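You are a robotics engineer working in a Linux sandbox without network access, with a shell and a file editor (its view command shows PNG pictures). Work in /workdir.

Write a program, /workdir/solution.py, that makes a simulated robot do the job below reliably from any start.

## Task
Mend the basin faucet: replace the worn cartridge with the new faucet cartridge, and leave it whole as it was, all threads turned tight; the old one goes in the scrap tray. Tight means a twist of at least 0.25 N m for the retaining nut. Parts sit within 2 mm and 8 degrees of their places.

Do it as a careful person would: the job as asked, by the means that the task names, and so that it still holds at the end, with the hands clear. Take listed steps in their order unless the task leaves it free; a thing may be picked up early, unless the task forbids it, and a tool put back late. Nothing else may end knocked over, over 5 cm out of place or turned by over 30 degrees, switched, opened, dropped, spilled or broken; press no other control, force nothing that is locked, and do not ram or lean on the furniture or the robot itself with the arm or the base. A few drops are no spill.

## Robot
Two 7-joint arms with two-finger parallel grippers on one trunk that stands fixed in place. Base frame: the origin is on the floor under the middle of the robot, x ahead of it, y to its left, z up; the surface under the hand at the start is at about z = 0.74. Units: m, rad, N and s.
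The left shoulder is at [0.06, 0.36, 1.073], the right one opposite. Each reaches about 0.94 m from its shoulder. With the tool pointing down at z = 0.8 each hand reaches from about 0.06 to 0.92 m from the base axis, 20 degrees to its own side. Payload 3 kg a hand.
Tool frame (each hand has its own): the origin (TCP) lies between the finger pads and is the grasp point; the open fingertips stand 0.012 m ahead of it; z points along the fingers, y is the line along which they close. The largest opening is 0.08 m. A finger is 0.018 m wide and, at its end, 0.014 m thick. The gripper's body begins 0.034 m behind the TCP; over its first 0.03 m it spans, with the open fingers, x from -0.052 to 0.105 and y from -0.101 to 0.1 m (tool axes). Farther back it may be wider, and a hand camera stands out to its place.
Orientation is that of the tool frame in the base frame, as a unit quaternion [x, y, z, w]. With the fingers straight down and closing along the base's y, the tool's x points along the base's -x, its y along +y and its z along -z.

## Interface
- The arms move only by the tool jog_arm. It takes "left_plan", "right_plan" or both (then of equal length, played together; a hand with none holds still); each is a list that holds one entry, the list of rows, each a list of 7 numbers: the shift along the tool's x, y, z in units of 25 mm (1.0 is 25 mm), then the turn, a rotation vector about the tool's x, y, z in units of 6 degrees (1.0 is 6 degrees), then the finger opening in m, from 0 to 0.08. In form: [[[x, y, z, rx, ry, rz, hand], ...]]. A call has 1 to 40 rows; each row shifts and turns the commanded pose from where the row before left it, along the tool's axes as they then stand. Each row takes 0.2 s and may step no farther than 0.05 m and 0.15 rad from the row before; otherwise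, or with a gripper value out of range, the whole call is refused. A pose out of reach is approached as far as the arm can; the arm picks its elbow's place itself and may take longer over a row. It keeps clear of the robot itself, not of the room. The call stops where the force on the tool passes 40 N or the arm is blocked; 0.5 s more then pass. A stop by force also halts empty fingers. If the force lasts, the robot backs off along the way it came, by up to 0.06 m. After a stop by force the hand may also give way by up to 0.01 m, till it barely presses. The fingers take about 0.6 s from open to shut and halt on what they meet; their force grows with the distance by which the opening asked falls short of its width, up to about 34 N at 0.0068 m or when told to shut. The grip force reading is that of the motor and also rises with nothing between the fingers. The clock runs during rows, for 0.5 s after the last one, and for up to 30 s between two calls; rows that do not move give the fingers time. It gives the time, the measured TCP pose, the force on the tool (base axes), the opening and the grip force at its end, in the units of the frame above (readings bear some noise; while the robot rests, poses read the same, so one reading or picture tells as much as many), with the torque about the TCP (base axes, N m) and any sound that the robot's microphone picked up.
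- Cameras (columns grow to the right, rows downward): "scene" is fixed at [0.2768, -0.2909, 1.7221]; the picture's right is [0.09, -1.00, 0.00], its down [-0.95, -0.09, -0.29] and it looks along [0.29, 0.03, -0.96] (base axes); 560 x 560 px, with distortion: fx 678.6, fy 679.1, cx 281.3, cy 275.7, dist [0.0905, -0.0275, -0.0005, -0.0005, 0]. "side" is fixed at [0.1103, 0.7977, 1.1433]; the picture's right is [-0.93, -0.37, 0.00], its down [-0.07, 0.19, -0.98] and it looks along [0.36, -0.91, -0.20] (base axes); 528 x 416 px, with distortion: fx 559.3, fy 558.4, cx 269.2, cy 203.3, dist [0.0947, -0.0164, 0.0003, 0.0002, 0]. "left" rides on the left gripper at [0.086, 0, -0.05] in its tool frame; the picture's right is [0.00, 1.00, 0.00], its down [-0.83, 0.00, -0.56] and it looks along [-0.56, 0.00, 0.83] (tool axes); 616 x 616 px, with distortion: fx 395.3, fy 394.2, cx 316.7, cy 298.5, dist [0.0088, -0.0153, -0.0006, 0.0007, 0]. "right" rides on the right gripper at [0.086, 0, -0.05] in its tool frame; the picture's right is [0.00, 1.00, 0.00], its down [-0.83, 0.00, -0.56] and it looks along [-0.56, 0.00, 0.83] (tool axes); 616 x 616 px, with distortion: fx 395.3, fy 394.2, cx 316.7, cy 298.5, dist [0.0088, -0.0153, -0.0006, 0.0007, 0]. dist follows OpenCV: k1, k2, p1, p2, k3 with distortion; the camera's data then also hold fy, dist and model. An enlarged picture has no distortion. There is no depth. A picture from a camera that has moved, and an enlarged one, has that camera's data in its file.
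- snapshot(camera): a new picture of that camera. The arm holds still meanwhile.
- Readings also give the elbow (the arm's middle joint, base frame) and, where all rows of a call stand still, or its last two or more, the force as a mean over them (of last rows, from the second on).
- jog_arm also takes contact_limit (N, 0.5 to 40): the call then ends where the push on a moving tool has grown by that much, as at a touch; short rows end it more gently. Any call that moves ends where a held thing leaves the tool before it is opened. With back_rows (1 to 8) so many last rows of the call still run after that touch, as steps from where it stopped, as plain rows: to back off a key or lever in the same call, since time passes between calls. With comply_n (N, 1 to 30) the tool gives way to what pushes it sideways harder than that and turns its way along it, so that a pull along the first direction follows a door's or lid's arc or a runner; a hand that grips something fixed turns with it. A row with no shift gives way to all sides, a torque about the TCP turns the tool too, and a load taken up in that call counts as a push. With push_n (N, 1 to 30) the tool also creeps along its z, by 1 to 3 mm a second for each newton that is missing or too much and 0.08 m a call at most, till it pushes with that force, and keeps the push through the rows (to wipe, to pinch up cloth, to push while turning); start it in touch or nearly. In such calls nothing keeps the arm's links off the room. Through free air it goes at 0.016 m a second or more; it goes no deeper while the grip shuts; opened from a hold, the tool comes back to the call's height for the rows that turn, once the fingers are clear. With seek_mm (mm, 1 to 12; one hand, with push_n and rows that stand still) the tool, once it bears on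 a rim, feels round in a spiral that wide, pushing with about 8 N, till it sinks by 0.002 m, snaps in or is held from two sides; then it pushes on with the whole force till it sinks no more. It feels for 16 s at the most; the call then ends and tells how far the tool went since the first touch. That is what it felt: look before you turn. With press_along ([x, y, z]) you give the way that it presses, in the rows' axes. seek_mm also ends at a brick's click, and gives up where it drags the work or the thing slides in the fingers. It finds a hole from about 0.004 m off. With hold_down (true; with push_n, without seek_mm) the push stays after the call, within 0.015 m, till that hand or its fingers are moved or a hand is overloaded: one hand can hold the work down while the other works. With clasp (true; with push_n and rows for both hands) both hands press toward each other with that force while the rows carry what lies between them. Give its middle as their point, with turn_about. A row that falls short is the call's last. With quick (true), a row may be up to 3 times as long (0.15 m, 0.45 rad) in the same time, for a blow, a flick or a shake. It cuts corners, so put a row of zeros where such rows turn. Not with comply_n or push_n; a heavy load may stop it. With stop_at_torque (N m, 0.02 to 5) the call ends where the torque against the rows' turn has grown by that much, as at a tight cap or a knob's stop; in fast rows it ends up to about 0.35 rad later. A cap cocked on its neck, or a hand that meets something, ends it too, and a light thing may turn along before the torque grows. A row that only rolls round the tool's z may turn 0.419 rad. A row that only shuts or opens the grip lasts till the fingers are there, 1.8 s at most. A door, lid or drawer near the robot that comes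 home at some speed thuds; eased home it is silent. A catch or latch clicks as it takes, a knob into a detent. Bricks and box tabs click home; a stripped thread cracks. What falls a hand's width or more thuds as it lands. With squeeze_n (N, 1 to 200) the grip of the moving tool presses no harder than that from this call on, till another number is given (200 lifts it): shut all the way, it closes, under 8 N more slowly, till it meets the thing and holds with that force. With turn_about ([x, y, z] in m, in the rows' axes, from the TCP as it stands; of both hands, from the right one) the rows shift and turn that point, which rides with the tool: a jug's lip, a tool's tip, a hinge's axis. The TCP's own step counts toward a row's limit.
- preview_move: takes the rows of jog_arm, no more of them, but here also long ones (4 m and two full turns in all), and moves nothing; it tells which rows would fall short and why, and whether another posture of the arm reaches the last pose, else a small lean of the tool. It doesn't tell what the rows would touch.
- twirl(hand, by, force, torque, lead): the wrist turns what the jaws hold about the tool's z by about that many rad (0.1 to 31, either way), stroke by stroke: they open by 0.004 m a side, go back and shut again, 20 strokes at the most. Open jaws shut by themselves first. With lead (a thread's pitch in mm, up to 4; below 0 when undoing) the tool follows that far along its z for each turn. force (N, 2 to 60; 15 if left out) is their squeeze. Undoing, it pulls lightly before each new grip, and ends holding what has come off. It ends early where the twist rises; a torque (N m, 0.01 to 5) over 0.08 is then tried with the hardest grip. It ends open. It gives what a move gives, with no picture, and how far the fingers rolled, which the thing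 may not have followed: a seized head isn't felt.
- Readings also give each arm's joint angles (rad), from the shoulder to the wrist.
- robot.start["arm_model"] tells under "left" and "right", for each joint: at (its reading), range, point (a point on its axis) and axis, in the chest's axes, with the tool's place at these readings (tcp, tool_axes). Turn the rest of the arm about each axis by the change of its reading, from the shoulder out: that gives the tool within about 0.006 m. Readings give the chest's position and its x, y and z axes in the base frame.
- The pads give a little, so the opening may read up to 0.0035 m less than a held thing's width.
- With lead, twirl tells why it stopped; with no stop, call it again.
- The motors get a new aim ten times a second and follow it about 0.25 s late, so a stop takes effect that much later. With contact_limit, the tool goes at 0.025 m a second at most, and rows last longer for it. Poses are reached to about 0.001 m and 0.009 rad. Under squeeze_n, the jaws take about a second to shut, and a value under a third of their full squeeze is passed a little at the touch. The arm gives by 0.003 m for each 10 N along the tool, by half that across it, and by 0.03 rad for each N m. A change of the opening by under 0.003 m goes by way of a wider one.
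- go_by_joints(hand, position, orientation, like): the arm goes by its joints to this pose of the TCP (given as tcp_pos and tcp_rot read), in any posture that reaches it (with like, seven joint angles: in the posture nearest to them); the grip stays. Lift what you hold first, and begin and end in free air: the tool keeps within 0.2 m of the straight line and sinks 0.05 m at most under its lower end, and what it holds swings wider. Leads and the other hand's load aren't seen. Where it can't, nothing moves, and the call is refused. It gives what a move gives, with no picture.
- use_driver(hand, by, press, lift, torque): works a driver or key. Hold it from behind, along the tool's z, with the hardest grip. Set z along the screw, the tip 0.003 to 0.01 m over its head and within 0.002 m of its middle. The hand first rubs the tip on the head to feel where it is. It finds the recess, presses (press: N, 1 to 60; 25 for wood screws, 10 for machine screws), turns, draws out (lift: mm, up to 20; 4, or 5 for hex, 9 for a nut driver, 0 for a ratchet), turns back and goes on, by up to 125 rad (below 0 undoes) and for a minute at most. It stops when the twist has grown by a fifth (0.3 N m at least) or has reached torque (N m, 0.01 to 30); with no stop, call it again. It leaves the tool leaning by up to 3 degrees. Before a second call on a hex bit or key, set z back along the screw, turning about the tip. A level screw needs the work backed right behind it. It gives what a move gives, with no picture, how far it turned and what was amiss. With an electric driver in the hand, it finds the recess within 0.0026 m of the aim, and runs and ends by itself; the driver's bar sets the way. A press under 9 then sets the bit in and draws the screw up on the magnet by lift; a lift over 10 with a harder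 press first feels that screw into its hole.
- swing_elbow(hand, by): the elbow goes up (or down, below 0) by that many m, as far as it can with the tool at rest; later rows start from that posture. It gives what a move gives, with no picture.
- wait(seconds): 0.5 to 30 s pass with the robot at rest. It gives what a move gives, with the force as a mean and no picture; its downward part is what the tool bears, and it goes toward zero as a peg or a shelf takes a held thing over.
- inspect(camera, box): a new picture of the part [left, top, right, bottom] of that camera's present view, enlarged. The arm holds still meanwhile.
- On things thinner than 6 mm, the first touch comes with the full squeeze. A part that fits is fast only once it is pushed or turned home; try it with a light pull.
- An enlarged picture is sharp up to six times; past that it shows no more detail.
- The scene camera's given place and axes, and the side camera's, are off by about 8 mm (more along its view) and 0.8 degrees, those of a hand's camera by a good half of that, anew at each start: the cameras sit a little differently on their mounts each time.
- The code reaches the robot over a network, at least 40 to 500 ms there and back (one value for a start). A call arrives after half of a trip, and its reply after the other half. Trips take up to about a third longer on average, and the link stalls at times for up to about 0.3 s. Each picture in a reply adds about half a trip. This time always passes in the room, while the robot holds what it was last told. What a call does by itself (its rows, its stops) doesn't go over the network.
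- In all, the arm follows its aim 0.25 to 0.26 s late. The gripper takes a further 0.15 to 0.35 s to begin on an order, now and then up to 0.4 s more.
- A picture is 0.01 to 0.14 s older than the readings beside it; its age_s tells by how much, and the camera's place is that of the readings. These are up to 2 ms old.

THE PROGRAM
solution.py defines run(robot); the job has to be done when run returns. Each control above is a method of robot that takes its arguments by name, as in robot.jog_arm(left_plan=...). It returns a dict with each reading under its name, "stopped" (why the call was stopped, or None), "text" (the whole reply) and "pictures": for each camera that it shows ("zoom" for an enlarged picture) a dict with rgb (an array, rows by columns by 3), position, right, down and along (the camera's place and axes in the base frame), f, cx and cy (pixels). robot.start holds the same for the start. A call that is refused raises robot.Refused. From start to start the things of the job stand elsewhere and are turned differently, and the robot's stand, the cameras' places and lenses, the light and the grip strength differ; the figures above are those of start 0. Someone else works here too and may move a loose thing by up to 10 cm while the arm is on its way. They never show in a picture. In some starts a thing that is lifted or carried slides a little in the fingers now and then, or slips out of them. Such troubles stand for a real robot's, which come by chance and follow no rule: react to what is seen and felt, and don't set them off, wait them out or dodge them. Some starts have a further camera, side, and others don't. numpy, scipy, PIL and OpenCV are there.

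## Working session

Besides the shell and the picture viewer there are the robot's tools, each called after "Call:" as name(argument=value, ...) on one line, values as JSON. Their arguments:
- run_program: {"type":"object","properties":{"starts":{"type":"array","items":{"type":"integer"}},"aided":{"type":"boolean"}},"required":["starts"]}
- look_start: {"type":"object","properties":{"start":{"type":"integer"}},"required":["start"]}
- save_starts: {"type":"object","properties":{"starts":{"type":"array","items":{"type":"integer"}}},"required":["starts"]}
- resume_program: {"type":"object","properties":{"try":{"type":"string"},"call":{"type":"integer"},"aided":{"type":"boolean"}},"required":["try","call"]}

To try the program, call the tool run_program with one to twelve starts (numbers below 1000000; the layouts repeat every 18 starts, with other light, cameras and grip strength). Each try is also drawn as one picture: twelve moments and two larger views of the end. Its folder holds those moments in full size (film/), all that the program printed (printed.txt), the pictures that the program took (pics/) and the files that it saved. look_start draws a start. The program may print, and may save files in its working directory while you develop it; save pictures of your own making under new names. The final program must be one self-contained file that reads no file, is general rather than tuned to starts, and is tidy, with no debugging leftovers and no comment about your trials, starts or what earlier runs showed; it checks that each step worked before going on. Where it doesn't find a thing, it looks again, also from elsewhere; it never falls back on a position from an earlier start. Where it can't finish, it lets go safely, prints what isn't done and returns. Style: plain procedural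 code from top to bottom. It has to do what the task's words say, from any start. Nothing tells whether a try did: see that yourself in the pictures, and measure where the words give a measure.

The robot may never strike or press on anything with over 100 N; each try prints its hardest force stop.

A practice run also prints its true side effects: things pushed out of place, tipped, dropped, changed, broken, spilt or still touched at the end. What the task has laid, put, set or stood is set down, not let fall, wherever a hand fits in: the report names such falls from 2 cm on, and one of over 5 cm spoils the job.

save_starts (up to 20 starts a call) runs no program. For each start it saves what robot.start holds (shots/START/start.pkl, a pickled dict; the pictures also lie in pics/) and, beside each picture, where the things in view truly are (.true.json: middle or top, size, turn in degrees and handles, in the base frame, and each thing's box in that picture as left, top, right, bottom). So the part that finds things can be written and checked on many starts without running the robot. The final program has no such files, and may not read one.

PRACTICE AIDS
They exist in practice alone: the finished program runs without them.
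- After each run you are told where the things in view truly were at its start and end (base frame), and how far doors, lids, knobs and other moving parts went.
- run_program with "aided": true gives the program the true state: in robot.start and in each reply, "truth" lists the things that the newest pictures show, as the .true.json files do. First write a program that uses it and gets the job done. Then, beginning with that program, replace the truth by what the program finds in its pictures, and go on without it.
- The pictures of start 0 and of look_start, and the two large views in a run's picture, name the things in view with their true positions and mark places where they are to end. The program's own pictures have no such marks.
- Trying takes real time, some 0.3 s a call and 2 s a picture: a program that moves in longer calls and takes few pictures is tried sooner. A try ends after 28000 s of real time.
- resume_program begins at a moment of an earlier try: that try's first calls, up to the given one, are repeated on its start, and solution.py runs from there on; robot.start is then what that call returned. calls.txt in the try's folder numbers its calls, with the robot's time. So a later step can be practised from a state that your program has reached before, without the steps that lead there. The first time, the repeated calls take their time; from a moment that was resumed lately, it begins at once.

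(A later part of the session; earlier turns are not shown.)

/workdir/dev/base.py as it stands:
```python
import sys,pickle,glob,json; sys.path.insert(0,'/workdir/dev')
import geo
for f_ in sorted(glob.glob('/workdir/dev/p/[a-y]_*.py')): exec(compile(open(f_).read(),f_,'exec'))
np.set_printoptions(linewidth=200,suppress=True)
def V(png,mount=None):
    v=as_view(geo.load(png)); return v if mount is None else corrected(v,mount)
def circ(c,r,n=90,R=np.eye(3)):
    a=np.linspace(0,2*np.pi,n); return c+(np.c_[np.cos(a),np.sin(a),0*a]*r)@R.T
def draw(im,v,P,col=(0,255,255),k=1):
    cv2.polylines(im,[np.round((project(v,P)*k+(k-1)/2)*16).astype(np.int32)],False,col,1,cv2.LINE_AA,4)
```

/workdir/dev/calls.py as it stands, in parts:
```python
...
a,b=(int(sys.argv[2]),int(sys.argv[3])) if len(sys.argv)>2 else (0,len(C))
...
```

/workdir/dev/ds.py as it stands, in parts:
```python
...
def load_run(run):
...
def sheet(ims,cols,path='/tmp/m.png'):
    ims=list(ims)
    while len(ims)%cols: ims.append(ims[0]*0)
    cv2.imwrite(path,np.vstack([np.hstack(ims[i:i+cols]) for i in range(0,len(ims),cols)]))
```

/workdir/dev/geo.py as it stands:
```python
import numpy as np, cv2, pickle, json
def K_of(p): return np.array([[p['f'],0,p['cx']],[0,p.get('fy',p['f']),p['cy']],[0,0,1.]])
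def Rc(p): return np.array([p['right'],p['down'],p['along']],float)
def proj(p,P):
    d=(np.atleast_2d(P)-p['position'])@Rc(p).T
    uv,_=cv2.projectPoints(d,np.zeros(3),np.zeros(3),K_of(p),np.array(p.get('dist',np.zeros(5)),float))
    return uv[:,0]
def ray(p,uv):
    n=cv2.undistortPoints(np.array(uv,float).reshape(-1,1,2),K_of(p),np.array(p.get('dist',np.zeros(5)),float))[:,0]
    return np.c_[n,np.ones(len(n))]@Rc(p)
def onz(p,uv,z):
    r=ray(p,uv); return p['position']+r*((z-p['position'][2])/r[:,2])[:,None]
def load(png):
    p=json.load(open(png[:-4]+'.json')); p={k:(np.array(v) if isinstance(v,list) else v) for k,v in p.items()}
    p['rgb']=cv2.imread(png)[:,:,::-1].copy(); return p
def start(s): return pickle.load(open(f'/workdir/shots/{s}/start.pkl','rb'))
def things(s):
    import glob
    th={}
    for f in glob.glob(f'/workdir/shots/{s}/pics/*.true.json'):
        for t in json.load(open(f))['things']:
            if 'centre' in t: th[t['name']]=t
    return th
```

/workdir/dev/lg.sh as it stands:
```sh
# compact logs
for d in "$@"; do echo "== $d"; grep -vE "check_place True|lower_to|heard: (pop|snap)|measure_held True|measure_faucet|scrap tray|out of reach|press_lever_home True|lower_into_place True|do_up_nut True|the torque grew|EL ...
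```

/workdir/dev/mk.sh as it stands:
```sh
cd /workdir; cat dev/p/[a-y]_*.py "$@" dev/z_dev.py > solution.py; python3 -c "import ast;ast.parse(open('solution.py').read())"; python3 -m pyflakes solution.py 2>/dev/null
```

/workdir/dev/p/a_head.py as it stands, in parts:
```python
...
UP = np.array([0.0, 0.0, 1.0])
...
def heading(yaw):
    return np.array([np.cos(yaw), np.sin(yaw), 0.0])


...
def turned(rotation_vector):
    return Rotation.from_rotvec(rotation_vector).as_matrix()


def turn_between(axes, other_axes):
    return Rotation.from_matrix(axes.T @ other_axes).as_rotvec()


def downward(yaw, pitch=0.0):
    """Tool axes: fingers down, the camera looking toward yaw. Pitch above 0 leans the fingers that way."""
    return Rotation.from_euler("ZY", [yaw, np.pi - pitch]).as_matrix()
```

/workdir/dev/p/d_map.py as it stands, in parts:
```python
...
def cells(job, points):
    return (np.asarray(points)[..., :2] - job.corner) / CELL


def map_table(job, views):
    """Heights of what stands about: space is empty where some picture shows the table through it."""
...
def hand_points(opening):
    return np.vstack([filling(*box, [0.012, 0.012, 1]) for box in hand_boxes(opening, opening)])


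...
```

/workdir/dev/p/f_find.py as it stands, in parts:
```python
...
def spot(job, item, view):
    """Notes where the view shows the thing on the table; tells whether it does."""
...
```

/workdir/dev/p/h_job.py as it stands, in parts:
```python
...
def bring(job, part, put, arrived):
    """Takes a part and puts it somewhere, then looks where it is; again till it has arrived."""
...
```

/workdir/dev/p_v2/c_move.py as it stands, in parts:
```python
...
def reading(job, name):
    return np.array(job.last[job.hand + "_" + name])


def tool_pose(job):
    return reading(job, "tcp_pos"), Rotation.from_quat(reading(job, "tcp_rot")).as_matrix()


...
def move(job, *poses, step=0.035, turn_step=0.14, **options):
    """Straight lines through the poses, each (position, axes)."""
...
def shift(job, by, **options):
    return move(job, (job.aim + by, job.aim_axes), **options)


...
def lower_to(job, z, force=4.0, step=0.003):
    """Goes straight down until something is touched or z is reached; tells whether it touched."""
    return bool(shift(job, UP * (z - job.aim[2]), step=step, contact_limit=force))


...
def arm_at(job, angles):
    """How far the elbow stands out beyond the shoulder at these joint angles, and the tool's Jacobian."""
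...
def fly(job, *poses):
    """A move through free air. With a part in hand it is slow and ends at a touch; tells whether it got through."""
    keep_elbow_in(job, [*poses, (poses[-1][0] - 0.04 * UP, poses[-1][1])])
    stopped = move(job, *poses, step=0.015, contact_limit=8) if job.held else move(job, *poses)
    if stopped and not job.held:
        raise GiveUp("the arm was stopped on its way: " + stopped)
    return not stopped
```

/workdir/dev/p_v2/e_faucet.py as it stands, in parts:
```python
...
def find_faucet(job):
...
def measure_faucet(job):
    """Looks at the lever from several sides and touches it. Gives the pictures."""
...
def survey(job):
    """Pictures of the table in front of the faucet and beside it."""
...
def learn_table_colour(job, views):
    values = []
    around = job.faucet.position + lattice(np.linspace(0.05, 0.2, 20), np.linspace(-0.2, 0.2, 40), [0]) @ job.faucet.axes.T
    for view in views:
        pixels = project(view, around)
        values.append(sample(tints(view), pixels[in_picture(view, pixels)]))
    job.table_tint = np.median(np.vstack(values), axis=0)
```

```bash
cd /workdir; sh dev/mk.sh; cat dev/calls.py dev/ds.py /tmp/v.py; ls runs | tail -20; sh dev/lg.sh runs/031_start6 | tail -50
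```

```text
import pickle,sys,numpy as np
from scipy.spatial.transform import Rotation
np.set_printoptions(linewidth=220,suppress=True)
C,J=pickle.load(open(sys.argv[1]+'/calls.pkl','rb')); h=J['hand']
a,b=(int(sys.argv[2]),int(sys.argv[3])) if len(sys.argv)>2 else (0,len(C))
for i,(n,kw,r,st) in enumerate(C):
    if not a<=i+1<=b: continue
    if h+'_tcp_pos' not in r: print(i+1,n,kw.get('camera')); continue
    R=Rotation.from_quat(r[h+'_tcp_rot']).as_matrix()
    o={k:v for k,v in kw.items() if 'plan' not in k}; nrows=len(kw.get(h+'_plan',[[]])[0])
    print(i+1,'%.1f'%r['time_s'],nrows,np.array(r[h+'_tcp_pos']),'y%.1f'%np.degrees(np.arctan2(-R[1,0],-R[0,0])),'t%.0f'%np.degrees(np.arccos(min(1,-R[2,2]))),'F',np.array(r[h+'_ft_force']),'T',np.array(r[h+'_torque']),'w',r[h+'_grip_width'],'E',np.array(r[h+'_elbow']).round(2),*([np.array(r[h+'_joint angles']).round(2)] if len(sys.argv)>4 else []),o or '',(r['stopped'] or '')[:70])
exec(open('/workdir/dev/base.py').read())
NAMES={"lever":"faucet lever","nut":"retaining nut","new cartridge":"faucet cartridge","worn cartridge":"worn cartridge","scrap tray":"scrap tray"}
def truth(r,name):
    for t in r.get('truth',[]):
        if t['name']==NAMES[name] and 'centre' in t:
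            axes=turned(UP*np.radians(t['yaw']-(0 if name=='scrap tray' else 90)))
            off={"lever":[0.031,0,0.0157],"nut":[0,0,0.012],"scrap tray":[0,0,0.0175]}.get(name,[0.0015,0,0.033])
            return np.array(t['centre'])-axes@off,axes,t['tilt']
def load_run(run):
    C,J=pickle.load(open(run+'/calls.pkl','rb')); out=[]
    for i,(n,kw,r,st) in enumerate(C):
        for c,p in (r.get('pictures') or {}).items():
            if n in('snapshot','inspect'):
                p=dict(p); p['rgb']=cv2.imdecode(p['rgb'],1); v=as_view(p)
                if kw.get('camera')==J['hand']: v=corrected(v,J['mount'])
                out.append(SimpleNamespace(i=i+1,cam=kw.get('camera'),kind=n,view=v,reply=r,state=st))
    return out,J
def job_of(J,s):
    job=SimpleNamespace(**J); fa=J['faucet']; make_things(job); job.faucet=fa; job.last=s.state['last']; job.held=None
    job.robot=SimpleNamespace(snapshot=lambda camera:None)
    half = reading(job, "grip_width") / 2
    fingers = [block((-x, x), (side * (half + inner), side * (half + outer)), zs) for side in (-1, 1)
               for x, inner, outer, zs in ((0.0105, 0, 0.017, (-0.034, 0.0135)), (0.016, 0.005, 0.045, (-0.05, -0.008)))]
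    s.view.hidden = shadow(s.view,placed(fingers, *tool_pose(job)))
    for it in job.parts+[job.tray]: it.position,it.axes=s.state['things'][it.name]
    job.held=part_of(job,s.state['held']) if s.state['held'] else None; job.in_hand=s.state['in_hand']
    return job
def part_of(job,name): return [p for p in job.parts+[job.tray] if p.name==name][0]
def show(view,mask,solids,screens=(),k=1):
    im=view.rgb[:,:,::-1].copy(); im=np.uint8(255*(im/255.)**0.7)
    if mask is not None:
        cs,_=cv2.findContours(np.uint8(mask>0.5),cv2.RETR_LIST,cv2.CHAIN_APPROX_NONE); cv2.drawContours(im,cs,-1,(255,0,255),1)
    for sol,col in ((solids,(0,255,255)),(screens,(255,255,0))):
        for q in sol: cv2.polylines(im,[cv2.convexHull(np.int32(project(view,q)*16))],True,col,1,cv2.LINE_AA,4)
    return im
def sheet(ims,cols,path='/tmp/m.png'):
    ims=list(ims)
    while len(ims)%cols: ims.append(ims[0]*0)
    cv2.imwrite(path,np.vstack([np.hstack(ims[i:i+cols]) for i in range(0,len(ims),cols)]))
exec(open('/workdir/dev/ds.py').read())
import sys
ims=[]
for spec in sys.argv[2:]:
    run,i,name=spec.split(':')
    S,J=load_run('runs/'+run); s=[s for s in S if s.i==int(i)][0]
    job=job_of(J,s); it=part_of(job,name)
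    mask=shade(job,s.view,it.colour) if hasattr(it,'colour') else None
    t=truth(s.reply,name)
    pose=t[:2] if t else (it.position,it.axes)
    v=screened(job,s.view,it)
    im=show(s.view,mask,placed(it.solids,*pose))
    cs,_=cv2.findContours(v.hidden,cv2.RETR_LIST,cv2.CHAIN_APPROX_NONE); cv2.drawContours(im,cs,-1,(255,255,0),1)
    if mask is not None: print(spec,'agree',agreement(v,mask,it,pose),agreement(s.view,mask,it,pose),job.table_tint)
    ims.append(cv2.resize(im,(616,616)))
sheet(ims,int(sys.argv[1]))
022_start7
022_start8
022_start9
023_start2
024_start2
025_start2
026_start1
026_start2
026_start5
026_start7
026_start8
026_start9
027_start0
028_start1
029_start1
030_start0
031_start0
031_start11
031_start14
031_start6
#109 grip yaw 74 pitch 17 way 0 cost 2.41
#117 set_down [0.104 -0.199 0.031] yaw -12 pitch -57
#129 find nut at [89.5 -211.2 27. ] y-5 t90 ERR [12. -0.9 12.9] y-179.6 truetilt 90
#132 grip yaw -5 pitch 34 way 0 cost 1.23
#140 set_down [0.151 -0.2 0.015] yaw 88 pitch -52
#141 travel BUMP
#152 find nut at [150.8 -194.5 0. ] y-100 t0 ERR [0.7 0.2 -0.1] y-21.9 truetilt 0
#152 bring DONE nut
#162 set_down [-0.036 -0.19 0.067] yaw -2 pitch 0
#164 DROP ('worn', 4) from [-10. -54. 110.]
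#165 LANDED [-11. -60. 20.] yaw -1 tilt 0
#166 !! travel Slipped()
#171 find_on_faucet False worn at [-0.1 -0.4 64.4] y0 t0 ERR [-10.3 -59.4 44.3] y1.2 truetilt 0
#175 find worn at [-2.6 -75.4 35.5] y114 t90 ERR [-8. 15.6 15.4] y115.6 truetilt 0
#181 grip yaw 115 pitch -40 way 0 cost 0.24
#189 set_down [-0.039 -0.184 0.041] yaw 108 pitch 0
#191 measure_held False worn at [-30.1 -208. 95.3] y-72 t130 ERR [-8.9 24.7 31.2] y-55.0 truetilt 41 inhand [-24.3 0.6 -8.8]
#201 find worn at [-40. -195.1 21.5] y113 t90 ERR [-12.1 32.8 31.4] y-179.5 truetilt 90
#201 bring DONE worn
#205 find new at [134.7 -99. 0. ] y-99 t0 ERR [0.3 0.2 -0.1] y0.2 truetilt 0
#206 grip yaw -99 pitch 0 way 0 cost 0.02
#215 DROP ('new', 3) from [65. -48. 53.]
#216 LANDED [82. -38. 0.] yaw -48 tilt 0
#217 !! travel Slipped()
#217 !! lower_into_place Slipped()
#225 find new at [81.4 -38.3 0. ] y-48 t0 ERR [0.5 0.4 -0.1] y0.2 truetilt 0
#226 grip yaw 42 pitch 0 way 0 cost 0.44
#243 find_on_faucet True new at [0.6 -0.4 69.6] y0 t0 ERR [-0. 0.6 -0.5] y0.2 truetilt 0
#243 bring DONE new
#247 find nut at [150.3 -194.4 0. ] y-112 t0 ERR [1.2 0.2 -0.1] y-33.9 truetilt 0
#248 grip yaw 8 pitch 0 way 0 cost 0.04
#299 find_on_faucet True nut at [-0.8 -0.2 86.5] y0 t0 ERR [0.9 0.4 -0.6] y56.2 truetilt 0
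#299 bring DONE nut
#309 find lever at [141. 12.1 -0.4] y11 t0 ERR [0.6 0.8 -0.8] y0.5 truetilt 0
#310 grip yaw 11 pitch 29 way 0 cost 1.24
#315 FORCE stopped in row 9 (right hand): the force on the tool passed its limit at 40 N (t
#316 take_loose FAILED
#325 find lever at [141.4 12. -0.5] y11 t0 ERR [0.2 0.8 -0.9] y0.4 truetilt 0
#328 grip yaw 11 pitch 29 way 0 cost 1.64
#334 take_loose FAILED
#343 find lever at [141.4 12.1 -0. ] y11 t0 ERR [0.3 0.7 -0.4] y0.5 truetilt 0
#345 grip yaw -19 pitch 29 way 0 cost 1.24
#351 take_loose FAILED
#360 find lever at [141.2 12. -0.8] y11 t0 ERR [0.5 0.9 -1.2] y0.4 truetilt 0
#363 grip yaw 41 pitch 29 way 1 cost 1.79
#372 take_loose FAILED
#374 !! travel GiveUp('the arm was stopped on its way: stopped in row 4 (right hand): the arm was blocked (forearm on something ou
#374 !! find GiveUp('the arm was stopped on its way: stopped in row 4 (right hand): the arm was blocked (forearm on something outs
#374 !! bring GiveUp('the arm was stopped on its way: stopped in row 4 (right hand): the arm was blocked (forearm on something out
#377 END
```

```bash
cd /workdir; python3 dev/calls.py runs/031_start6 309 377 | grep -v "snapshot\|inspect" | cut -c1-210; python3 dev/calls.py runs/031_start6 139 147 | cut -c1-210; ls runs/031_start6 runs/031_start6/pics | head -20
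```

```text
310 preview_move None
311 686.6 6 [ 0.3985 -0.3321  0.793 ] y11.7 t29 F [-0.2  0.6  0.3] T [-0.01  0.02 -0.01] w 0.0642 E [ 0.18 -0.26  1.36]  
314 688.5 1 [ 0.4005 -0.3324  0.7925] y11.7 t29 F [0.3 0.  0. ] T [-0.01  0.02  0.  ] w 0.0642 E [ 0.18 -0.27  1.36]  
315 691.0 9 [ 0.3992 -0.3327  0.7632] y11.7 t29 F [-0.5 -1.4 -0.3] T [-0.01 -0.02  0.  ] w 0.0642 E [ 0.2  -0.24  1.34] {'contact_limit': 5} stopped in row 9 (right hand): the force on the tool passed its limit
316 692.5 4 [ 0.3991 -0.3324  0.7827] y11.7 t29 F [ 0.4 -0.2 -0.3] T [0.   0.03 0.05] w 0.0642 E [ 0.19 -0.25  1.35]  
317 694.5 0 [ 0.3993 -0.3323  0.7833] y11.7 t29 F [ 1.4 -0.4  0.5] T [0.02 0.02 0.  ] w 0.0642 E [ 0.21 -0.31  1.36] {'hand': 'right', 'position': [0.39917, -0.33260999999999996, 0.78305], 'like': [0.4648422418
318 700.1 17 [ 0.4593 -0.3134  0.923 ] y17.8 t20 F [0.2 0.4 0.4] T [ 0.    0.03 -0.02] w 0.0803 E [ 0.12 -0.2   1.35]  
320 705.0 18 [ 0.3902 -0.2696  0.8387] y97.8 t20 F [0.2 0.6 0. ] T [ 0.03  0.01 -0.04] w 0.0803 E [ 0.08 -0.22  1.36]  
323 710.5 19 [ 0.3986 -0.3326  0.8048] y11.5 t0 F [-0.3  0.1  0.7] T [-0.04  0.02  0.03] w 0.0803 E [ 0.16 -0.26  1.37]  
326 preview_move None
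327 preview_move None
328 preview_move None
329 717.5 6 [ 0.3975 -0.3319  0.7936] y11.3 t29 F [0. 0. 0.] T [0.01 0.03 0.01] w 0.0642 E [ 0.17 -0.25  1.36]  
332 719.5 1 [ 0.3992 -0.3318  0.7935] y11.4 t29 F [ 0.6 -0.2 -0.4] T [0.01 0.01 0.02] w 0.0642 E [ 0.17 -0.25  1.36]  
333 722.1 9 [ 0.3989 -0.3324  0.7631] y11.4 t29 F [-0.2  0.3  0.4] T [0.03 0.01 0.  ] w 0.0642 E [ 0.19 -0.21  1.33] {'contact_limit': 5} stopped in row 9 (right hand): the force on the tool changed by as muc
334 723.6 4 [ 0.3996 -0.3317  0.7837] y11.5 t29 F [-0.4 -0.5 -0.7] T [ 0.   -0.01  0.02] w 0.0642 E [ 0.18 -0.23  1.35]  
335 725.3 0 [ 0.3987 -0.3322  0.7833] y11.2 t29 F [-0.9  0.2 -0.2] T [ 0.   -0.01 -0.02] w 0.0642 E [ 0.13 -0.13  1.3 ] {'hand': 'right', 'position': [0.39910999999999996, -0.33219, 0.78328], 'like': [1.5989231
336 729.4 17 [ 0.4615 -0.3126  0.9233] y17.9 t20 F [ 0.7 -0.8  0.5] T [-0.01 -0.01  0.  ] w 0.0799 E [ 0.12 -0.21  1.36]  
338 734.2 18 [ 0.3925 -0.2696  0.8385] y97.8 t20 F [-0.2  0.3  0.2] T [-0.02  0.03 -0.02] w 0.0799 E [ 0.08 -0.22  1.37]  
341 739.8 19 [ 0.3986 -0.3323  0.8046] y11.5 t0 F [-0.6  0.4  0.1] T [ 0.01  0.02 -0.01] w 0.0799 E [ 0.16 -0.27  1.37]  
344 preview_move None
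345 preview_move None
346 747.2 11 [ 0.3984 -0.3317  0.8392] y-18.6 t29 F [ 0.4 -0.1 -0.8] T [ 0.    0.01 -0.01] w 0.0637 E [ 0.07 -0.14  1.31]  
349 749.2 1 [ 0.3984 -0.332   0.8392] y-18.5 t29 F [ 0.  -0.2 -0.3] T [0.   0.   0.01] w 0.0637 E [ 0.07 -0.14  1.31]  
350 753.9 21 [ 0.3993 -0.3324  0.7669] y-18.5 t29 F [0.1 0.6 1. ] T [-0.01 -0.04  0.01] w 0.0637 E [ 0.09 -0.07  1.23] {'contact_limit': 5} stopped in row 21 (right hand): the force on the tool changed by as mu
351 755.4 4 [ 0.4002 -0.3318  0.7872] y-18.5 t29 F [-0.2 -0.2 -0.3] T [0.   0.   0.02] w 0.0637 E [ 0.08 -0.08  1.25]  
352 756.8 0 [ 0.3997 -0.3323  0.7873] y-18.6 t29 F [-0.4  0.2 -0.3] T [ 0.01  0.   -0.03] w 0.0637 E [ 0.04 -0.06  1.21] {'hand': 'right', 'position': [0.39957, -0.33221999999999996, 0.7869900000000001], 'like'
353 760.6 16 [ 0.4621 -0.3347  0.9236] y-2.0 t20 F [ 0.4 -1.1 -0.5] T [ 0.02 -0.04  0.  ] w 0.0799 E [ 0.14 -0.23  1.36]  
355 765.5 18 [ 0.4079 -0.3951  0.838 ] y-82.3 t20 F [-0.4  0.1 -0.2] T [-0.03  0.01  0.04] w 0.0799 E [ 0.17 -0.24  1.36]  
358 771.2 19 [ 0.3991 -0.3323  0.8046] y11.3 t0 F [-0.2  0.2 -0.4] T [-0.02  0.01  0.01] w 0.0799 E [ 0.15 -0.24  1.36]  
361 preview_move None
362 preview_move None
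363 preview_move None
364 777.9 10 [ 0.3483 -0.3766  0.8067] y41.4 t29 F [1.8 0.6 0.1] T [-0.01  0.03  0.  ] w 0.0639 E [ 0.15 -0.35  1.38]  
367 779.8 1 [ 0.3503 -0.3751  0.8068] y41.4 t29 F [-0.6  0.1  1.4] T [-0.03 -0.01  0.01] w 0.0639 E [ 0.15 -0.35  1.39]  
368 782.2 9 [ 0.3509 -0.3751  0.771 ] y41.4 t29 F [-0.4  0.3 -0.6] T [0.03 0.04 0.02] w 0.0639 E [ 0.2  -0.28  1.36] {'contact_limit': 5} 
369 783.9 16 [ 0.3607 -0.3661  0.7684] y41.4 t29 F [1.1 0.5 0.1] T [0.01 0.02 0.  ] w 0.0639 E [ 0.2  -0.27  1.35] {'contact_limit': 5} stopped in row 5 (right hand): the force on the tool changed by as muc
370 785.4 1 [ 0.3607 -0.3666  0.7684] y41.4 t29 F [-0.1  0.2  0.2] T [-0.01  0.03  0.02] w 0.0341 E [ 0.2  -0.27  1.35]  
371 786.6 1 [ 0.3608 -0.3666  0.7684] y41.4 t29 F [-0.2  0.5  0. ] T [-0.02  0.   -0.02] w 0.0643 E [ 0.2  -0.27  1.35]  
372 788.0 4 [ 0.3497 -0.3752  0.7715] y41.4 t29 F [-0.1 -0.5  0.5] T [ 0.01 -0.02 -0.02] w 0.0643 E [ 0.2  -0.28  1.36] {'contact_limit': 12} 
373 789.8 0 [ 0.3505 -0.3744  0.7716] y41.4 t29 F [ 0.1 -0.7 -0.1] T [-0.02  0.    0.03] w 0.0643 E [ 0.2  -0.32  1.36] {'hand': 'right', 'position': [0.35040679157580257, -0.37497372587304045, 0.77146942506110
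374 792.9 17 [ 0.348  -0.3752  0.8306] y42.7 t28 F [ 0.   0.7 -0.5] T [ 0.05 -0.01 -0.01] w 0.0801 E [ 0.11 -0.42  1.39]  stopped in row 4 (right hand): the arm was blocked (forearm on somethi
375 793.7 1 [ 0.3481 -0.3753  0.8306] y42.7 t28 F [-0.8 -0.4 -0.7] T [0.04 0.   0.  ] w 0.0801 E [ 0.11 -0.42  1.39]  
376 795.6 0 [ 0.3484 -0.3749  0.8309] y42.8 t28 F [ 0.3 -0.3  0.7] T [0.   0.01 0.02] w 0.0801 E [ 0.11 -0.38  1.4 ] {'hand': 'right', 'position': [0.3481, -0.3753, 0.8306], 'like': [0.6511991663357661, -0.1138
377 797.4 14 [ 0.3482 -0.3763  0.8302] y42.9 t28 F [-0.2  1.  -0.4] T [-0.03 -0.02 -0.01] w 0.0801 E [ 0.11 -0.43  1.38]  stopped in row 1 (right hand): the arm was blocked (forearm on somethi
139 302.1 3 [ 0.4379 -0.1084  0.7883] y-5.0 t34 F [-1.   0.4 -2.2] T [-0.01 -0.02  0.01] w 0.052 E [-0.03 -0.06  1.18]  
140 preview_move None
141 315.1 34 [ 0.3902 -0.1201  0.7755] y86.8 t50 F [-0.1  0.2 -1.8] T [ 0.04 -0.02 -0.03] w 0.052 E [ 0.02 -0.06  1.19] {'contact_limit': 8} stopped in row 34 (right hand): the force on the tool changed by as m
142 316.5 4 [ 0.3899 -0.1201  0.7869] y86.8 t50 F [-0.5  0.6 -2.5] T [0.01 0.   0.04] w 0.052 E [ 0.02 -0.06  1.19] {'contact_limit': 12} 
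143 snapshot right
144 318.3 3 [ 0.3888 -0.1205  0.7912] y87.3 t51 F [-0.4  0.2 -2. ] T [ 0.03  0.05 -0.01] w 0.052 E [ 0.01 -0.06  1.19] {'contact_limit': 8} 
145 snapshot right
146 320.5 18 [ 0.3893 -0.1201  0.7804] y87.4 t51 F [ 0.2 -0.2 -1.3] T [ 0.06 -0.01  0.03] w 0.052 E [ 0.02 -0.06  1.18] {'contact_limit': 4.0} stopped in row 6 (right hand): the force on the tool changed by as 
147 321.8 1 [ 0.3891 -0.1202  0.7802] y87.7 t52 F [-0.5 -1.5  1.6] T [ 0.21 -0.04  0.04] w 0.0741 E [ 0.02 -0.06  1.19]  
runs/031_start6:
calls.pkl
calls.txt
film
film.png
log.txt
pics
printed.txt
solution.py

runs/031_start6/pics:
000_left.json
000_left.png
000_right.json
000_right.png
000_scene.json
000_scene.png
000_side.json
000_side.png
001_zoom.json
```

```bash
cd /workdir; python3 - <<'E'
exec(open('/workdir/dev/ds.py').read())
S,J=load_run('runs/031_start6')
print([(s.i,s.kind) for s in S if 305<s.i<375])
ims=[]
for i in (305,312,330,347):
    c=[s for s in S if s.i>=i and s.kind=='snapshot'][0]
    ims.append(cv2.resize(np.uint8(255*(c.view.rgb[:,:,::-1]/255.)**0.7),(500,500)))
sheet(ims,2)
E
```

```text
[(306, 'inspect'), (308, 'snapshot'), (309, 'inspect'), (312, 'snapshot'), (313, 'inspect'), (319, 'snapshot'), (321, 'snapshot'), (322, 'inspect'), (324, 'snapshot'), (325, 'inspect'), (330, 'snapshot'), (331, 'inspect'), (337, 'snapshot'), (339, 'snapshot'), (340, 'inspect'), (342, 'snapshot'), (343, 'inspect'), (347, 'snapshot'), (348, 'inspect'), (354, 'snapshot'), (356, 'snapshot'), (357, 'inspect'), (359, 'snapshot'), (360, 'inspect'), (365, 'snapshot'), (366, 'inspect')]
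```

View /tmp/m.png

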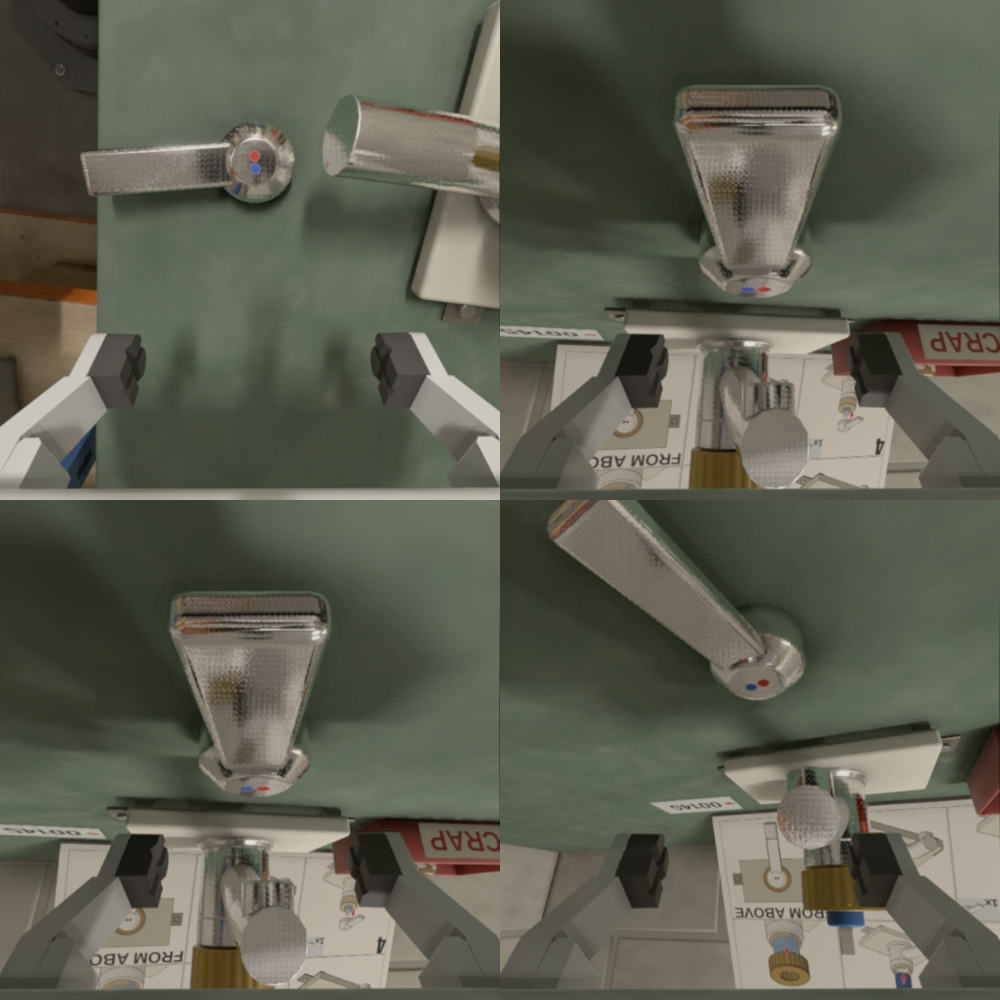

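```bash
cd /workdir; for d in runs/0[012]*; do if grep -q "Slipped" $d/log.txt 2>/dev/null; then echo "== $d"; grep -B1 -A4 -m1 "Slipped" $d/log.txt | grep -v "^.*!! \(lower_into\|bring\)" | sed 's/  */ /g' | cut -c1-150; fi; done; ls runs | wc -l
```

```text
== runs/017_start13
 231.4 #116 grasp nut -34 0 0.0059983952587019385 True
 248.1 #125 ENDED Slipped() nut [ 0.4387 -0.2682 0.7987] stopped in row 7 (right hand): the held thing left the tool; the commanded pose is now the me
 256.9 #131 END
== runs/017_start3
 190.2 #95 grasp new cartridge 9 1 0.0039003098464354125 True
 204.4 #105 ENDED Slipped() new cartridge [ 0.5353 -0.3771 0.8237] stopped in row 3 (right hand): the held thing left the tool; the commanded pose is 
 212.1 #111 END
== runs/017_start5
 374.9 #167 JOINTS [ 0.211 -0.364 1.364] [ 0.21 -0.345 1.364]
 393.7 #178 ENDED Slipped() lever [ 0.5405 -0.408 0.7982] stopped in row 9 (right hand): the held thing left the tool; the commanded pose is now the m
 403.9 #184 END
== runs/017_start7
 182.1 #96 grasp new cartridge -36 1 0.00920077908585304 True
 196.6 #106 ENDED Slipped() new cartridge [ 0.728 -0.1665 0.8179] stopped in row 11 (right hand): the held thing left the tool; the commanded pose is 
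 204.9 #112 END
== runs/022_start1
 196.3 #83 choose_set_down [ 0.158 -0.068 0.018] yaw 16 pitch 0
 201.0 #84 !! travel Slipped()
 205.6 #88 find_on_faucet 4.4 nut at [ 0.2 -0. 91.4] y-0 t0 ERR [-0.4 -0. 0.3] y-18.9 truetilt 0
 226.5 #97 FORCE stopped in row 7 (left hand): the force on the tool passed its limit at 40 N (th
 226.5 #97 stroke 90 the force on the tool passed i
 234.7 #101 FORCE stopped in row 7 (left hand): the force on the tool passed its limit at 40 N (th
== runs/022_start2
 80.3 #36 TEXT ['heard: pop']
 80.3 #36 !! lift Slipped()
 83.8 #38 TEXT ['heard: thud']
 83.8 #40 find_on_faucet None lever at [ -0.5 -0.2 144.5] y0 t0 ERR [766.7 23.9 884.3] y5.3 truetilt 0
 106.2 #52 !! find GiveUp('the lever was not found')
== runs/022_start5
 678.5 #289 check_place True lever at [72. 97.4 0. ] y77 t0 ERR [-0.2 0.1 -0.3] y0.1 truetilt 0
 684.2 #291 !! travel Slipped()
 692.4 #298 find lever at [78.2 98.4 0. ] y105 t0 ERR [-0.3 0.4 -0.3] y-0.3 truetilt 0
 692.4 #298 choose_grip yaw 76 pitch 0
 699.1 #301 check_place True lever at [78.1 99.3 0. ] y105 t0 ERR [-0.3 -0.5 -0.3] y-0.4 truetilt 0
== runs/022_start8
 417.9 #193 check_place True lever at [ 66. -152.3 0. ] y-6 t0 ERR [-0.9 -0.3 -0.6] y-0.9 truetilt 0
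 422.2 #195 !! travel Slipped()
 428.7 #202 find lever at [ 74.9 -134.2 0. ] y-22 t0 ERR [ 0.3 -0.4 -0.6] y0.0 truetilt 0
 428.7 #202 choose_grip yaw -22 pitch 0
 433.3 #205 check_place True lever at [ 75.6 -134.7 0. ] y-22 t0 ERR [-0.4 0.1 -0.6] y-0.0 truetilt 0
== runs/022_start9
 476.6 #204 choose_set_down [0.08 0.096 0.015] yaw 76 pitch 0
 496.8 #205 !! travel Slipped()
 505.2 #212 find lever at [71. 86.3 0. ] y67 t0 ERR [-0.2 0. -0.4] y-0.2 truetilt 0
 505.2 #212 choose_grip yaw 67 pitch 11
 512.3 #216 check_place True lever at [70.4 86.3 0. ] y67 t0 ERR [ 0.3 -0. -0.4] y-0.6 truetilt 0
 519.2 #221 check_place True lever at [71.7 87.8 0. ] y66 t0 ERR [-1. -2.5 -0.4] y-1.0 truetilt 0
== runs/026_start1
 200.0 #89 choose_set_down [ 0.102 -0.09 0.018] yaw -34 pitch 0
 204.5 #90 !! travel Slipped()
 211.0 #95 find_on_faucet True nut at [-0.4 0.1 91. ] y0 t0 ERR [ 0.1 0.4 -0.1] y-22.1 truetilt 0
 241.2 #109 FORCE stopped in row 7 (left hand): the force on the tool passed its limit at 40 N (th
 241.2 #109 stroke 93 the force on the tool passed i
 249.4 #113 FORCE stopped in row 7 (left hand): the force on the tool passed its limit at 40 N (th
== runs/026_start5
 741.5 #328 check_place True nut at [121.3 -87.4 0. ] y-180 t0 ERR [-0.3 -0.6 -0.3] y-49.8 truetilt 180
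 750.1 #330 !! travel Slipped()
 756.5 #336 find nut at [ 91.8 -67. 0. ] y-131 t0 ERR [ 1. -0.1 -0.3] y-26.5 truetilt 180
 756.5 #336 choose_grip yaw -34 pitch 0
 763.8 #338 check_place True nut at [ 92.5 -67.3 0. ] y-131 t0 ERR [ 0.4 0.2 -0.3] y-26.5 truetilt 180
== runs/026_start9
 520.0 #221 travel BUMP
 545.9 #235 find lever at [ 59.4 101.8 -0.2] y62 t0 ERR [-0.6 -0.4 -0.7] y0.5 truetilt 0
 545.9 #235 choose_grip yaw 62 pitch 6
 550.5 #239 check_place True lever at [ 59.3 101.3 -0.2] y62 t0 ERR [-0.5 0.1 -0.7] y0.6 truetilt 0
 559.5 #245 check_place True lever at [ 60. 101.2 -0.2] y63 t0 ERR [ 0.2 -0.1 -0.7] y-0.2 truetilt 0
67
```

```bash
cd /workdir; python3 dev/calls.py runs/031_start6 364 377 j | grep -v "snapshot\|inspect" | sed 's/F \[.*w 0/w 0/' | cut -c1-170; cat dev/base.py; python3 - <<'E'
import pickle,numpy as np
s=pickle.load(open('/workdir/shots/6/start.pkl','rb'))
m=s['arm_model']['right']
print(np.array(m['range']).round(2)); print(np.array(m['point']).round(3))
E
cat > /tmp/e.py <<'E'
exec(open('/workdir/dev/base.py').read())
import glob,sys
def rowsposes(p,R,rows):
    out=[]
    for row in rows:
        p=p+R@np.array(row[:3])*0.025; R=R@turned(np.array(row[3:6])*np.radians(6)); out.append((p,R))
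    return out
errs=[]
for run in sorted(glob.glob('/workdir/runs/026_*')+glob.glob('/workdir/runs/031_*')):
    C,J=pickle.load(open(run+'/calls.pkl','rb')); h=J['hand']
    st=pickle.load(open('/workdir/shots/%d/start.pkl'%(int(run.split('start')[1])%18),'rb'))
    job=SimpleNamespace(robot=SimpleNamespace(start=st),hand=h); prev=None
    for i,(n,kw,r,_) in enumerate(C):
        if h+'_tcp_pos' not in r: continue
        if n=='jog_arm' and prev is not None and h+'_plan' in kw and not r['stopped']:
            job.last=prev; p,R=tool_pose(job); a=reading(job,'joint angles')
            poses=rowsposes(p,R,kw[h+'_plan'][0])
            for e,E in poses:
                ch=np.r_[e-p,R@turn_between(R,E)]
                for _ in range(2): a=a+np.linalg.pinv(arm_at(job,a)[1],0.01)@ch/2
                p,R=e,E
            job.last=r; b=reading(job,'joint angles')
            errs.append((arm_at(job,b)[0]-arm_at(job,a)[0],run[-12:],i+1,arm_at(job,b)[0],b.round(2),len(poses)))
        prev=r
errs.sort(key=lambda e:-abs(e[0]))
print(len(errs),np.percentile([abs(e[0]) for e in errs],[50,90,99]))
for e in errs[:14]: print('%.3f'%e[0],e[1],e[2],'%.3f'%e[3],e[4],e[5])
E
python3 /tmp/e.py
```

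```text
364 777.9 10 [ 0.3483 -0.3766  0.8067] y41.4 t29 w 0.0639 E [ 0.15 -0.35  1.38] [ 0.98  0.03 -1.02  2.93  2.03  0.41 -2.74]  
367 779.8 1 [ 0.3503 -0.3751  0.8068] y41.4 t29 w 0.0639 E [ 0.15 -0.35  1.39] [ 0.98  0.04 -1.01  2.92  2.03  0.41 -2.74]  
368 782.2 9 [ 0.3509 -0.3751  0.771 ] y41.4 t29 w 0.0639 E [ 0.2  -0.28  1.36] [ 0.95  0.31 -0.92  2.89  2.15  0.65 -2.76] {'contact_limit': 5} 
369 783.9 16 [ 0.3607 -0.3661  0.7684] y41.4 t29 w 0.0639 E [ 0.2  -0.27  1.35] [ 0.96  0.34 -0.89  2.86  2.17  0.65 -2.73] {'contact_limit': 5} stopped in row 5 (right h
370 785.4 1 [ 0.3607 -0.3666  0.7684] y41.4 t29 w 0.0341 E [ 0.2  -0.27  1.35] [ 0.95  0.34 -0.89  2.86  2.17  0.65 -2.73]  
371 786.6 1 [ 0.3608 -0.3666  0.7684] y41.4 t29 w 0.0643 E [ 0.2  -0.27  1.35] [ 0.95  0.34 -0.89  2.86  2.17  0.65 -2.73]  
372 788.0 4 [ 0.3497 -0.3752  0.7715] y41.4 t29 w 0.0643 E [ 0.2  -0.28  1.36] [ 0.94  0.3  -0.92  2.89  2.15  0.64 -2.76] {'contact_limit': 12} 
373 789.8 0 [ 0.3505 -0.3744  0.7716] y41.4 t29 w 0.0643 E [ 0.2  -0.32  1.36] [ 0.6   0.22 -0.61  2.87  2.16  0.55 -2.84] {'hand': 'right', 'position': [0.35040679157580
374 792.9 17 [ 0.348  -0.3752  0.8306] y42.7 t28 w 0.0801 E [ 0.11 -0.42  1.39] [ 1.12 -0.21 -1.17  2.94  1.94  0.16 -2.73]  stopped in row 4 (right hand): the arm was bl
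375 793.7 1 [ 0.3481 -0.3753  0.8306] y42.7 t28 w 0.0801 E [ 0.11 -0.42  1.39] [ 1.12 -0.21 -1.17  2.94  1.94  0.16 -2.73]  
376 795.6 0 [ 0.3484 -0.3749  0.8309] y42.8 t28 w 0.0801 E [ 0.11 -0.38  1.4 ] [ 0.6  -0.12 -0.61  2.96  1.88  0.27 -2.62] {'hand': 'right', 'position': [0.3481, -0.3753,
377 797.4 14 [ 0.3482 -0.3763  0.8302] y42.9 t28 w 0.0801 E [ 0.11 -0.43  1.38] [ 1.16 -0.22 -1.21  2.93  1.95  0.14 -2.76]  stopped in row 1 (right hand): the arm was bl
import sys,pickle,glob,json; sys.path.insert(0,'/workdir/dev')
import geo
for f_ in sorted(glob.glob('/workdir/dev/p/[a-y]_*.py')): exec(compile(open(f_).read(),f_,'exec'))
np.set_printoptions(linewidth=200,suppress=True)
def V(png,mount=None):
    v=as_view(geo.load(png)); return v if mount is None else corrected(v,mount)
def circ(c,r,n=90,R=np.eye(3)):
    a=np.linspace(0,2*np.pi,n); return c+(np.c_[np.cos(a),np.sin(a),0*a]*r)@R.T
def draw(im,v,P,col=(0,255,255),k=1):
    cv2.polylines(im,[np.round((project(v,P)*k+(k-1)/2)*16).astype(np.int32)],False,col,1,cv2.LINE_AA,4)
[[-2.86  2.86]
 [-1.73  1.73]
 [-2.86  2.86]
 [ 0.1   3.04]
 [-2.86  2.86]
 [-0.58  3.12]
 [-3.65  2.08]]
[[ 0.06  -0.36   0.   ]
 [ 0.06  -0.36   0.   ]
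 [-0.159 -0.323  0.225]
 [-0.101 -0.333  0.283]
 [ 0.281 -0.397  0.221]
 [ 0.281 -0.397  0.221]
 [ 0.368 -0.412  0.114]]
1485 [0.00030716 0.00172476 0.01337325]
-0.206 s/031_start6 133 -0.282 [ 2.12  1.   -1.04  2.49  1.9   0.22 -0.42] 15
-0.200 s/031_start6 346 -0.223 [ 1.89  0.64 -1.24  2.8   2.29  0.2  -1.17] 11
-0.035 s/031_start6 307 -0.079 [ 1.15  0.2  -0.87  2.85  0.75  0.23 -0.65] 19
-0.032 s/031_start6 336 -0.148 [ 1.71  0.45 -1.57  2.43  0.41  1.12 -0.52] 17
0.025 s/026_start7 32 -0.005 [-0.01  0.59  0.08  1.66 -0.06  0.89  0.09] 14
-0.023 s/026_start7 257 -0.043 [ 0.27  0.56 -0.25  1.66  0.16  0.93 -0.04] 10
-0.023 s/026_start1 325 -0.054 [ 0.31  0.6  -0.26  1.6   0.18  0.97  0.77] 12
0.022 s/031_start6 311 -0.092 [ 1.04  0.27 -0.79  2.74  2.69  0.33 -2.57] 6
0.022 s/026_start2 227 0.055 [-0.52  0.5   0.72  2.56  0.86 -0.33 -1.09] 15
-0.017 /031_start11 24 -0.078 [0.22 1.   0.14 0.87 0.01 1.6  0.4 ] 16
0.016 s/031_start6 329 -0.115 [ 1.22  0.32 -0.93  2.76  2.65  0.36 -2.45] 6
-0.014 s/031_start6 323 -0.097 [ 1.29  0.25 -0.98  2.83  0.87  0.27 -0.74] 19
-0.014 s/031_start6 341 -0.093 [ 1.25  0.24 -0.96  2.83  0.84  0.26 -0.72] 19
0.013 s/031_start6 261 -0.182 [ 1.32  0.61 -1.16  2.39  0.92  0.71  0.32] 13
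```

```bash
cd /workdir; python3 - <<'E'
exec(open('/workdir/dev/ds.py').read())
S,J=load_run('runs/031_start6')
job=SimpleNamespace(**J)
H=job.heights
im=cv2.applyColorMap(np.uint8(np.clip(H/0.2,0,1)*255),cv2.COLORMAP_JET)
im[job.edge_distance==0]//=2
pos=np.array([0.3893,-0.1201,0.7804]); ax=downward(np.radians(87.4),np.radians(-51))
P=pos+hand_points(0.054)@ax.T
c=np.int32(cells(job,P[P[:,2]<0.74+0.085]))
im[c[:,1],c[:,0]]=255
im=cv2.resize(im[60:260,60:260].transpose(1,0,2)[::-1,::-1],(600,600),interpolation=cv2.INTER_NEAREST)
sc=cv2.imread('runs/031_start6/pics/000_scene.png'); sc=cv2.resize(sc,(600,600))
import json
t=json.load(open('shots/6/pics/000_scene.true.json'))
for q in (t if isinstance(t,list) else t['things']): print({k:q[k] for k in q if k in('name','centre','size','yaw')})
cv2.imwrite('/tmp/m.png',np.hstack([im,sc]))
E
```

```text
{'name': 'faucet cartridge', 'centre': [0.405, -0.22, 0.773], 'size': [0.035, 0.038, 0.066], 'yaw': 171.0}
{'name': 'retaining nut', 'centre': [0.54, -0.32, 0.839], 'size': [0.054, 0.054, 0.024], 'yaw': -90.0}
{'name': 'faucet lever', 'centre': [0.509, -0.32, 0.88], 'size': [0.042, 0.104, 0.031], 'yaw': -90.0}
{'name': 'worn cartridge', 'centre': [0.538, -0.32, 0.843], 'size': [0.035, 0.038, 0.066], 'yaw': -90.0}
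{'name': 'scrap tray', 'size': [0.144, 0.114], 'yaw': -87.0}
{'name': 'number zero tile', 'centre': [0.425, 0.017, 0.789], 'size': [0.036, 0.01, 0.074], 'yaw': -90.0}
{'name': 'number three tile', 'centre': [0.425, 0.058, 0.789], 'size': [0.036, 0.01, 0.074], 'yaw': -90.0}
{'name': 'number nine tile', 'centre': [0.425, 0.099, 0.789], 'size': [0.036, 0.01, 0.074], 'yaw': -90.0}
{'name': 'number one tile', 'centre': [0.425, 0.14, 0.789], 'size': [0.036, 0.01, 0.074], 'yaw': -90.0}
{'name': 'oak number board', 'centre': [0.55, 0.14, 0.757], 'size': [0.22, 0.06, 0.034], 'yaw': -90.0}
{'name': 'number six tile', 'centre': [0.425, 0.181, 0.789], 'size': [0.036, 0.01, 0.074], 'yaw': -90.0}
{'name': 'scrap tray', 'centre': [0.575, -0.13, 0.757], 'size': [0.15, 0.12, 0.035], 'yaw': -87.0}
{'name': 'tile holder', 'centre': [0.425, 0.14, 0.754], 'size': [0.296, 0.054, 0.028], 'yaw': -90.0}
{'name': 'number zero tile', 'centre': [0.425, 0.222, 0.789], 'size': [0.036, 0.01, 0.074], 'yaw': -90.0}
{'name': 'measuring jug', 'centre': [0.12, -0.773, 1.02], 'size': [0.173, 0.12, 0.145], 'yaw': 180.0}
```

View /tmp/m.png

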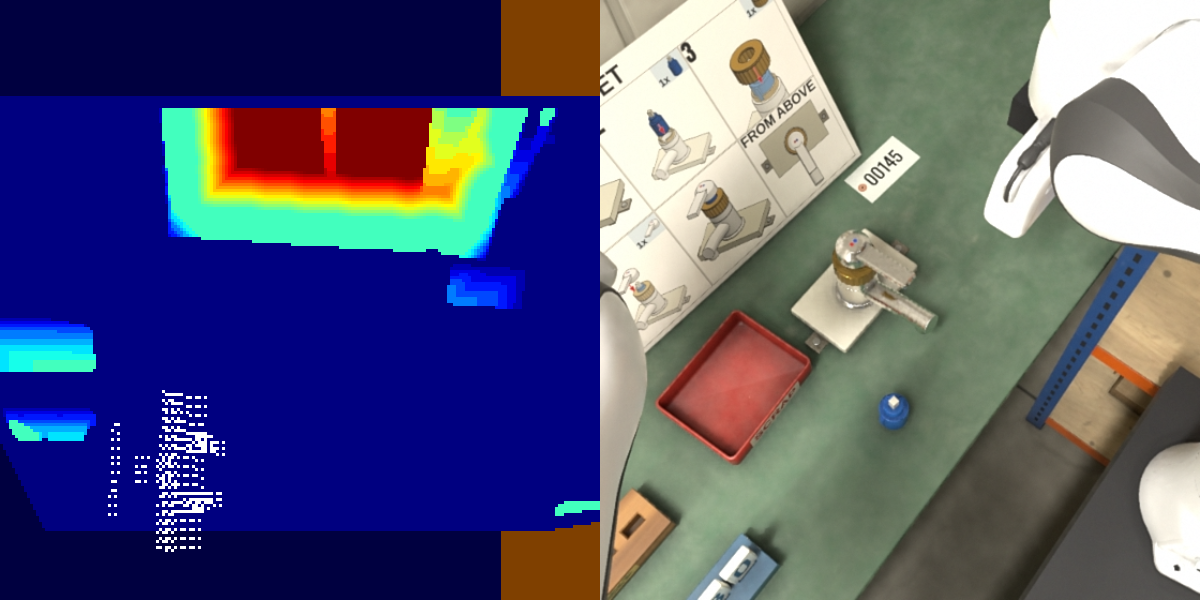

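```bash
cd /workdir; python3 - <<'E'
import pickle
C,J=pickle.load(open('runs/031_start6/calls.pkl','rb'))
for i in (315,333,350): print(i,C[i-1][2]['stopped'],'\n')
print(C[332][2].keys())
E
python3 - <<'E'
import cv2,numpy as np,glob
fs=sorted(glob.glob('/workdir/runs/031_start6/film/*')); print(fs)
E
```

```text
315 stopped in row 9 (right hand): the force on the tool passed its limit at 40 N (the readings are from after the stop); the commanded pose is now the measured one 

333 stopped in row 9 (right hand): the force on the tool changed by as much as was asked; the commanded pose now lies on the row's line, as far along as the tool got 

350 stopped in row 21 (right hand): the force on the tool changed by as much as was asked; the commanded pose now lies on the row's line, as far along as the tool got 

dict_keys(['stopped', 'text', 'time_s', 'left_tcp_pos', 'left_tcp_rot', 'left_ft_force', 'left_torque', 'left_grip_width', 'left_grip_force', 'left_joint angles', 'left_elbow', 'right_tcp_pos', 'right_tcp_rot', 'right_ft_force', 'right_torque', 'right_grip_width', 'right_grip_force', 'right_joint angles', 'right_elbow', "right joints allow a turn about the tool's z of", 'chest position', 'chest axes', 'stops so far', 'stopped in row 9 (right hand)', 'truth', 'pictures'])
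['/workdir/runs/031_start6/film/00_0s.png', '/workdir/runs/031_start6/film/01_23s.png', '/workdir/runs/031_start6/film/02_72s.png', '/workdir/runs/031_start6/film/03_104s.png', '/workdir/runs/031_start6/film/04_138s.png', '/workdir/runs/031_start6/film/05_195s.png', '/workdir/runs/031_start6/film/06_237s.png', '/workdir/runs/031_start6/film/07_351s.png', '/workdir/runs/031_start6/film/08_445s.png', '/workdir/runs/031_start6/film/09_533s.png', '/workdir/runs/031_start6/film/10_740s.png', '/workdir/runs/031_start6/film/11_797s.png']
```

```bash
cd /workdir; cat > dev/x_probe.py <<'E'


def mend_faucet(job):
    find_faucet(job)
    views = measure_faucet(job) + survey(job)
    learn_table_colour(job, views[-2:])
    map_table(job, views)
    for item in (job.tray, job.new):
        for view in views[-2:]:
            spot(job, item, view)
    bring(job, job.lever, park, is_parked)
    stem = job.faucet.position + 0.136 * UP
    job.opening = 0.08
    fly(job, (np.r_[job.aim[:2], stem[2] + 0.03], job.aim_axes))
    for turn, spots in ((0, [(-.032, 0), (-.04, 0), (-.048, 0), (-.054, 0), (-.06, 0), (-.045, .022), (-.045, -.022), (-.036, .03)]),
                        (np.pi / 2, [(.032, 0), (.04, 0), (.055, 0), (.07, 0), (.085, 0), (.1, 0), (.108, 0), (.116, 0), (.05, .024), (.09, .024), (.09, -.024)])):
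        axes = downward(job.yaw + turn)
        fly(job, (np.r_[job.aim[:2], stem[2] + 0.03], job.aim_axes), (stem + 0.03 * UP, axes))
        for x, y in spots:
            p = stem - axes @ [x, y, 0]
            move(job, (p - 0.022 * UP, axes)) if abs(job.aim[2] - stem[2]) > 0.025 and job.aim[2] > stem[2] else move(job, (np.r_[job.aim[:2], stem[2] - 0.022], axes), (p - 0.022 * UP, axes))
            t = lower_to(job, stem[2] - 0.075, force=3, step=0.002)
            pos, ax = tool_pose(job)
            print(t, ((stem - pos) @ ax * 1000).round(1))
        shift(job, 0.08 * UP)
    place = job.faucet.position - 0.13 * heading(job.yaw) + 0.12 * UP
E
sh dev/mk.sh dev/x_probe.py
```

```text
(no output)
```

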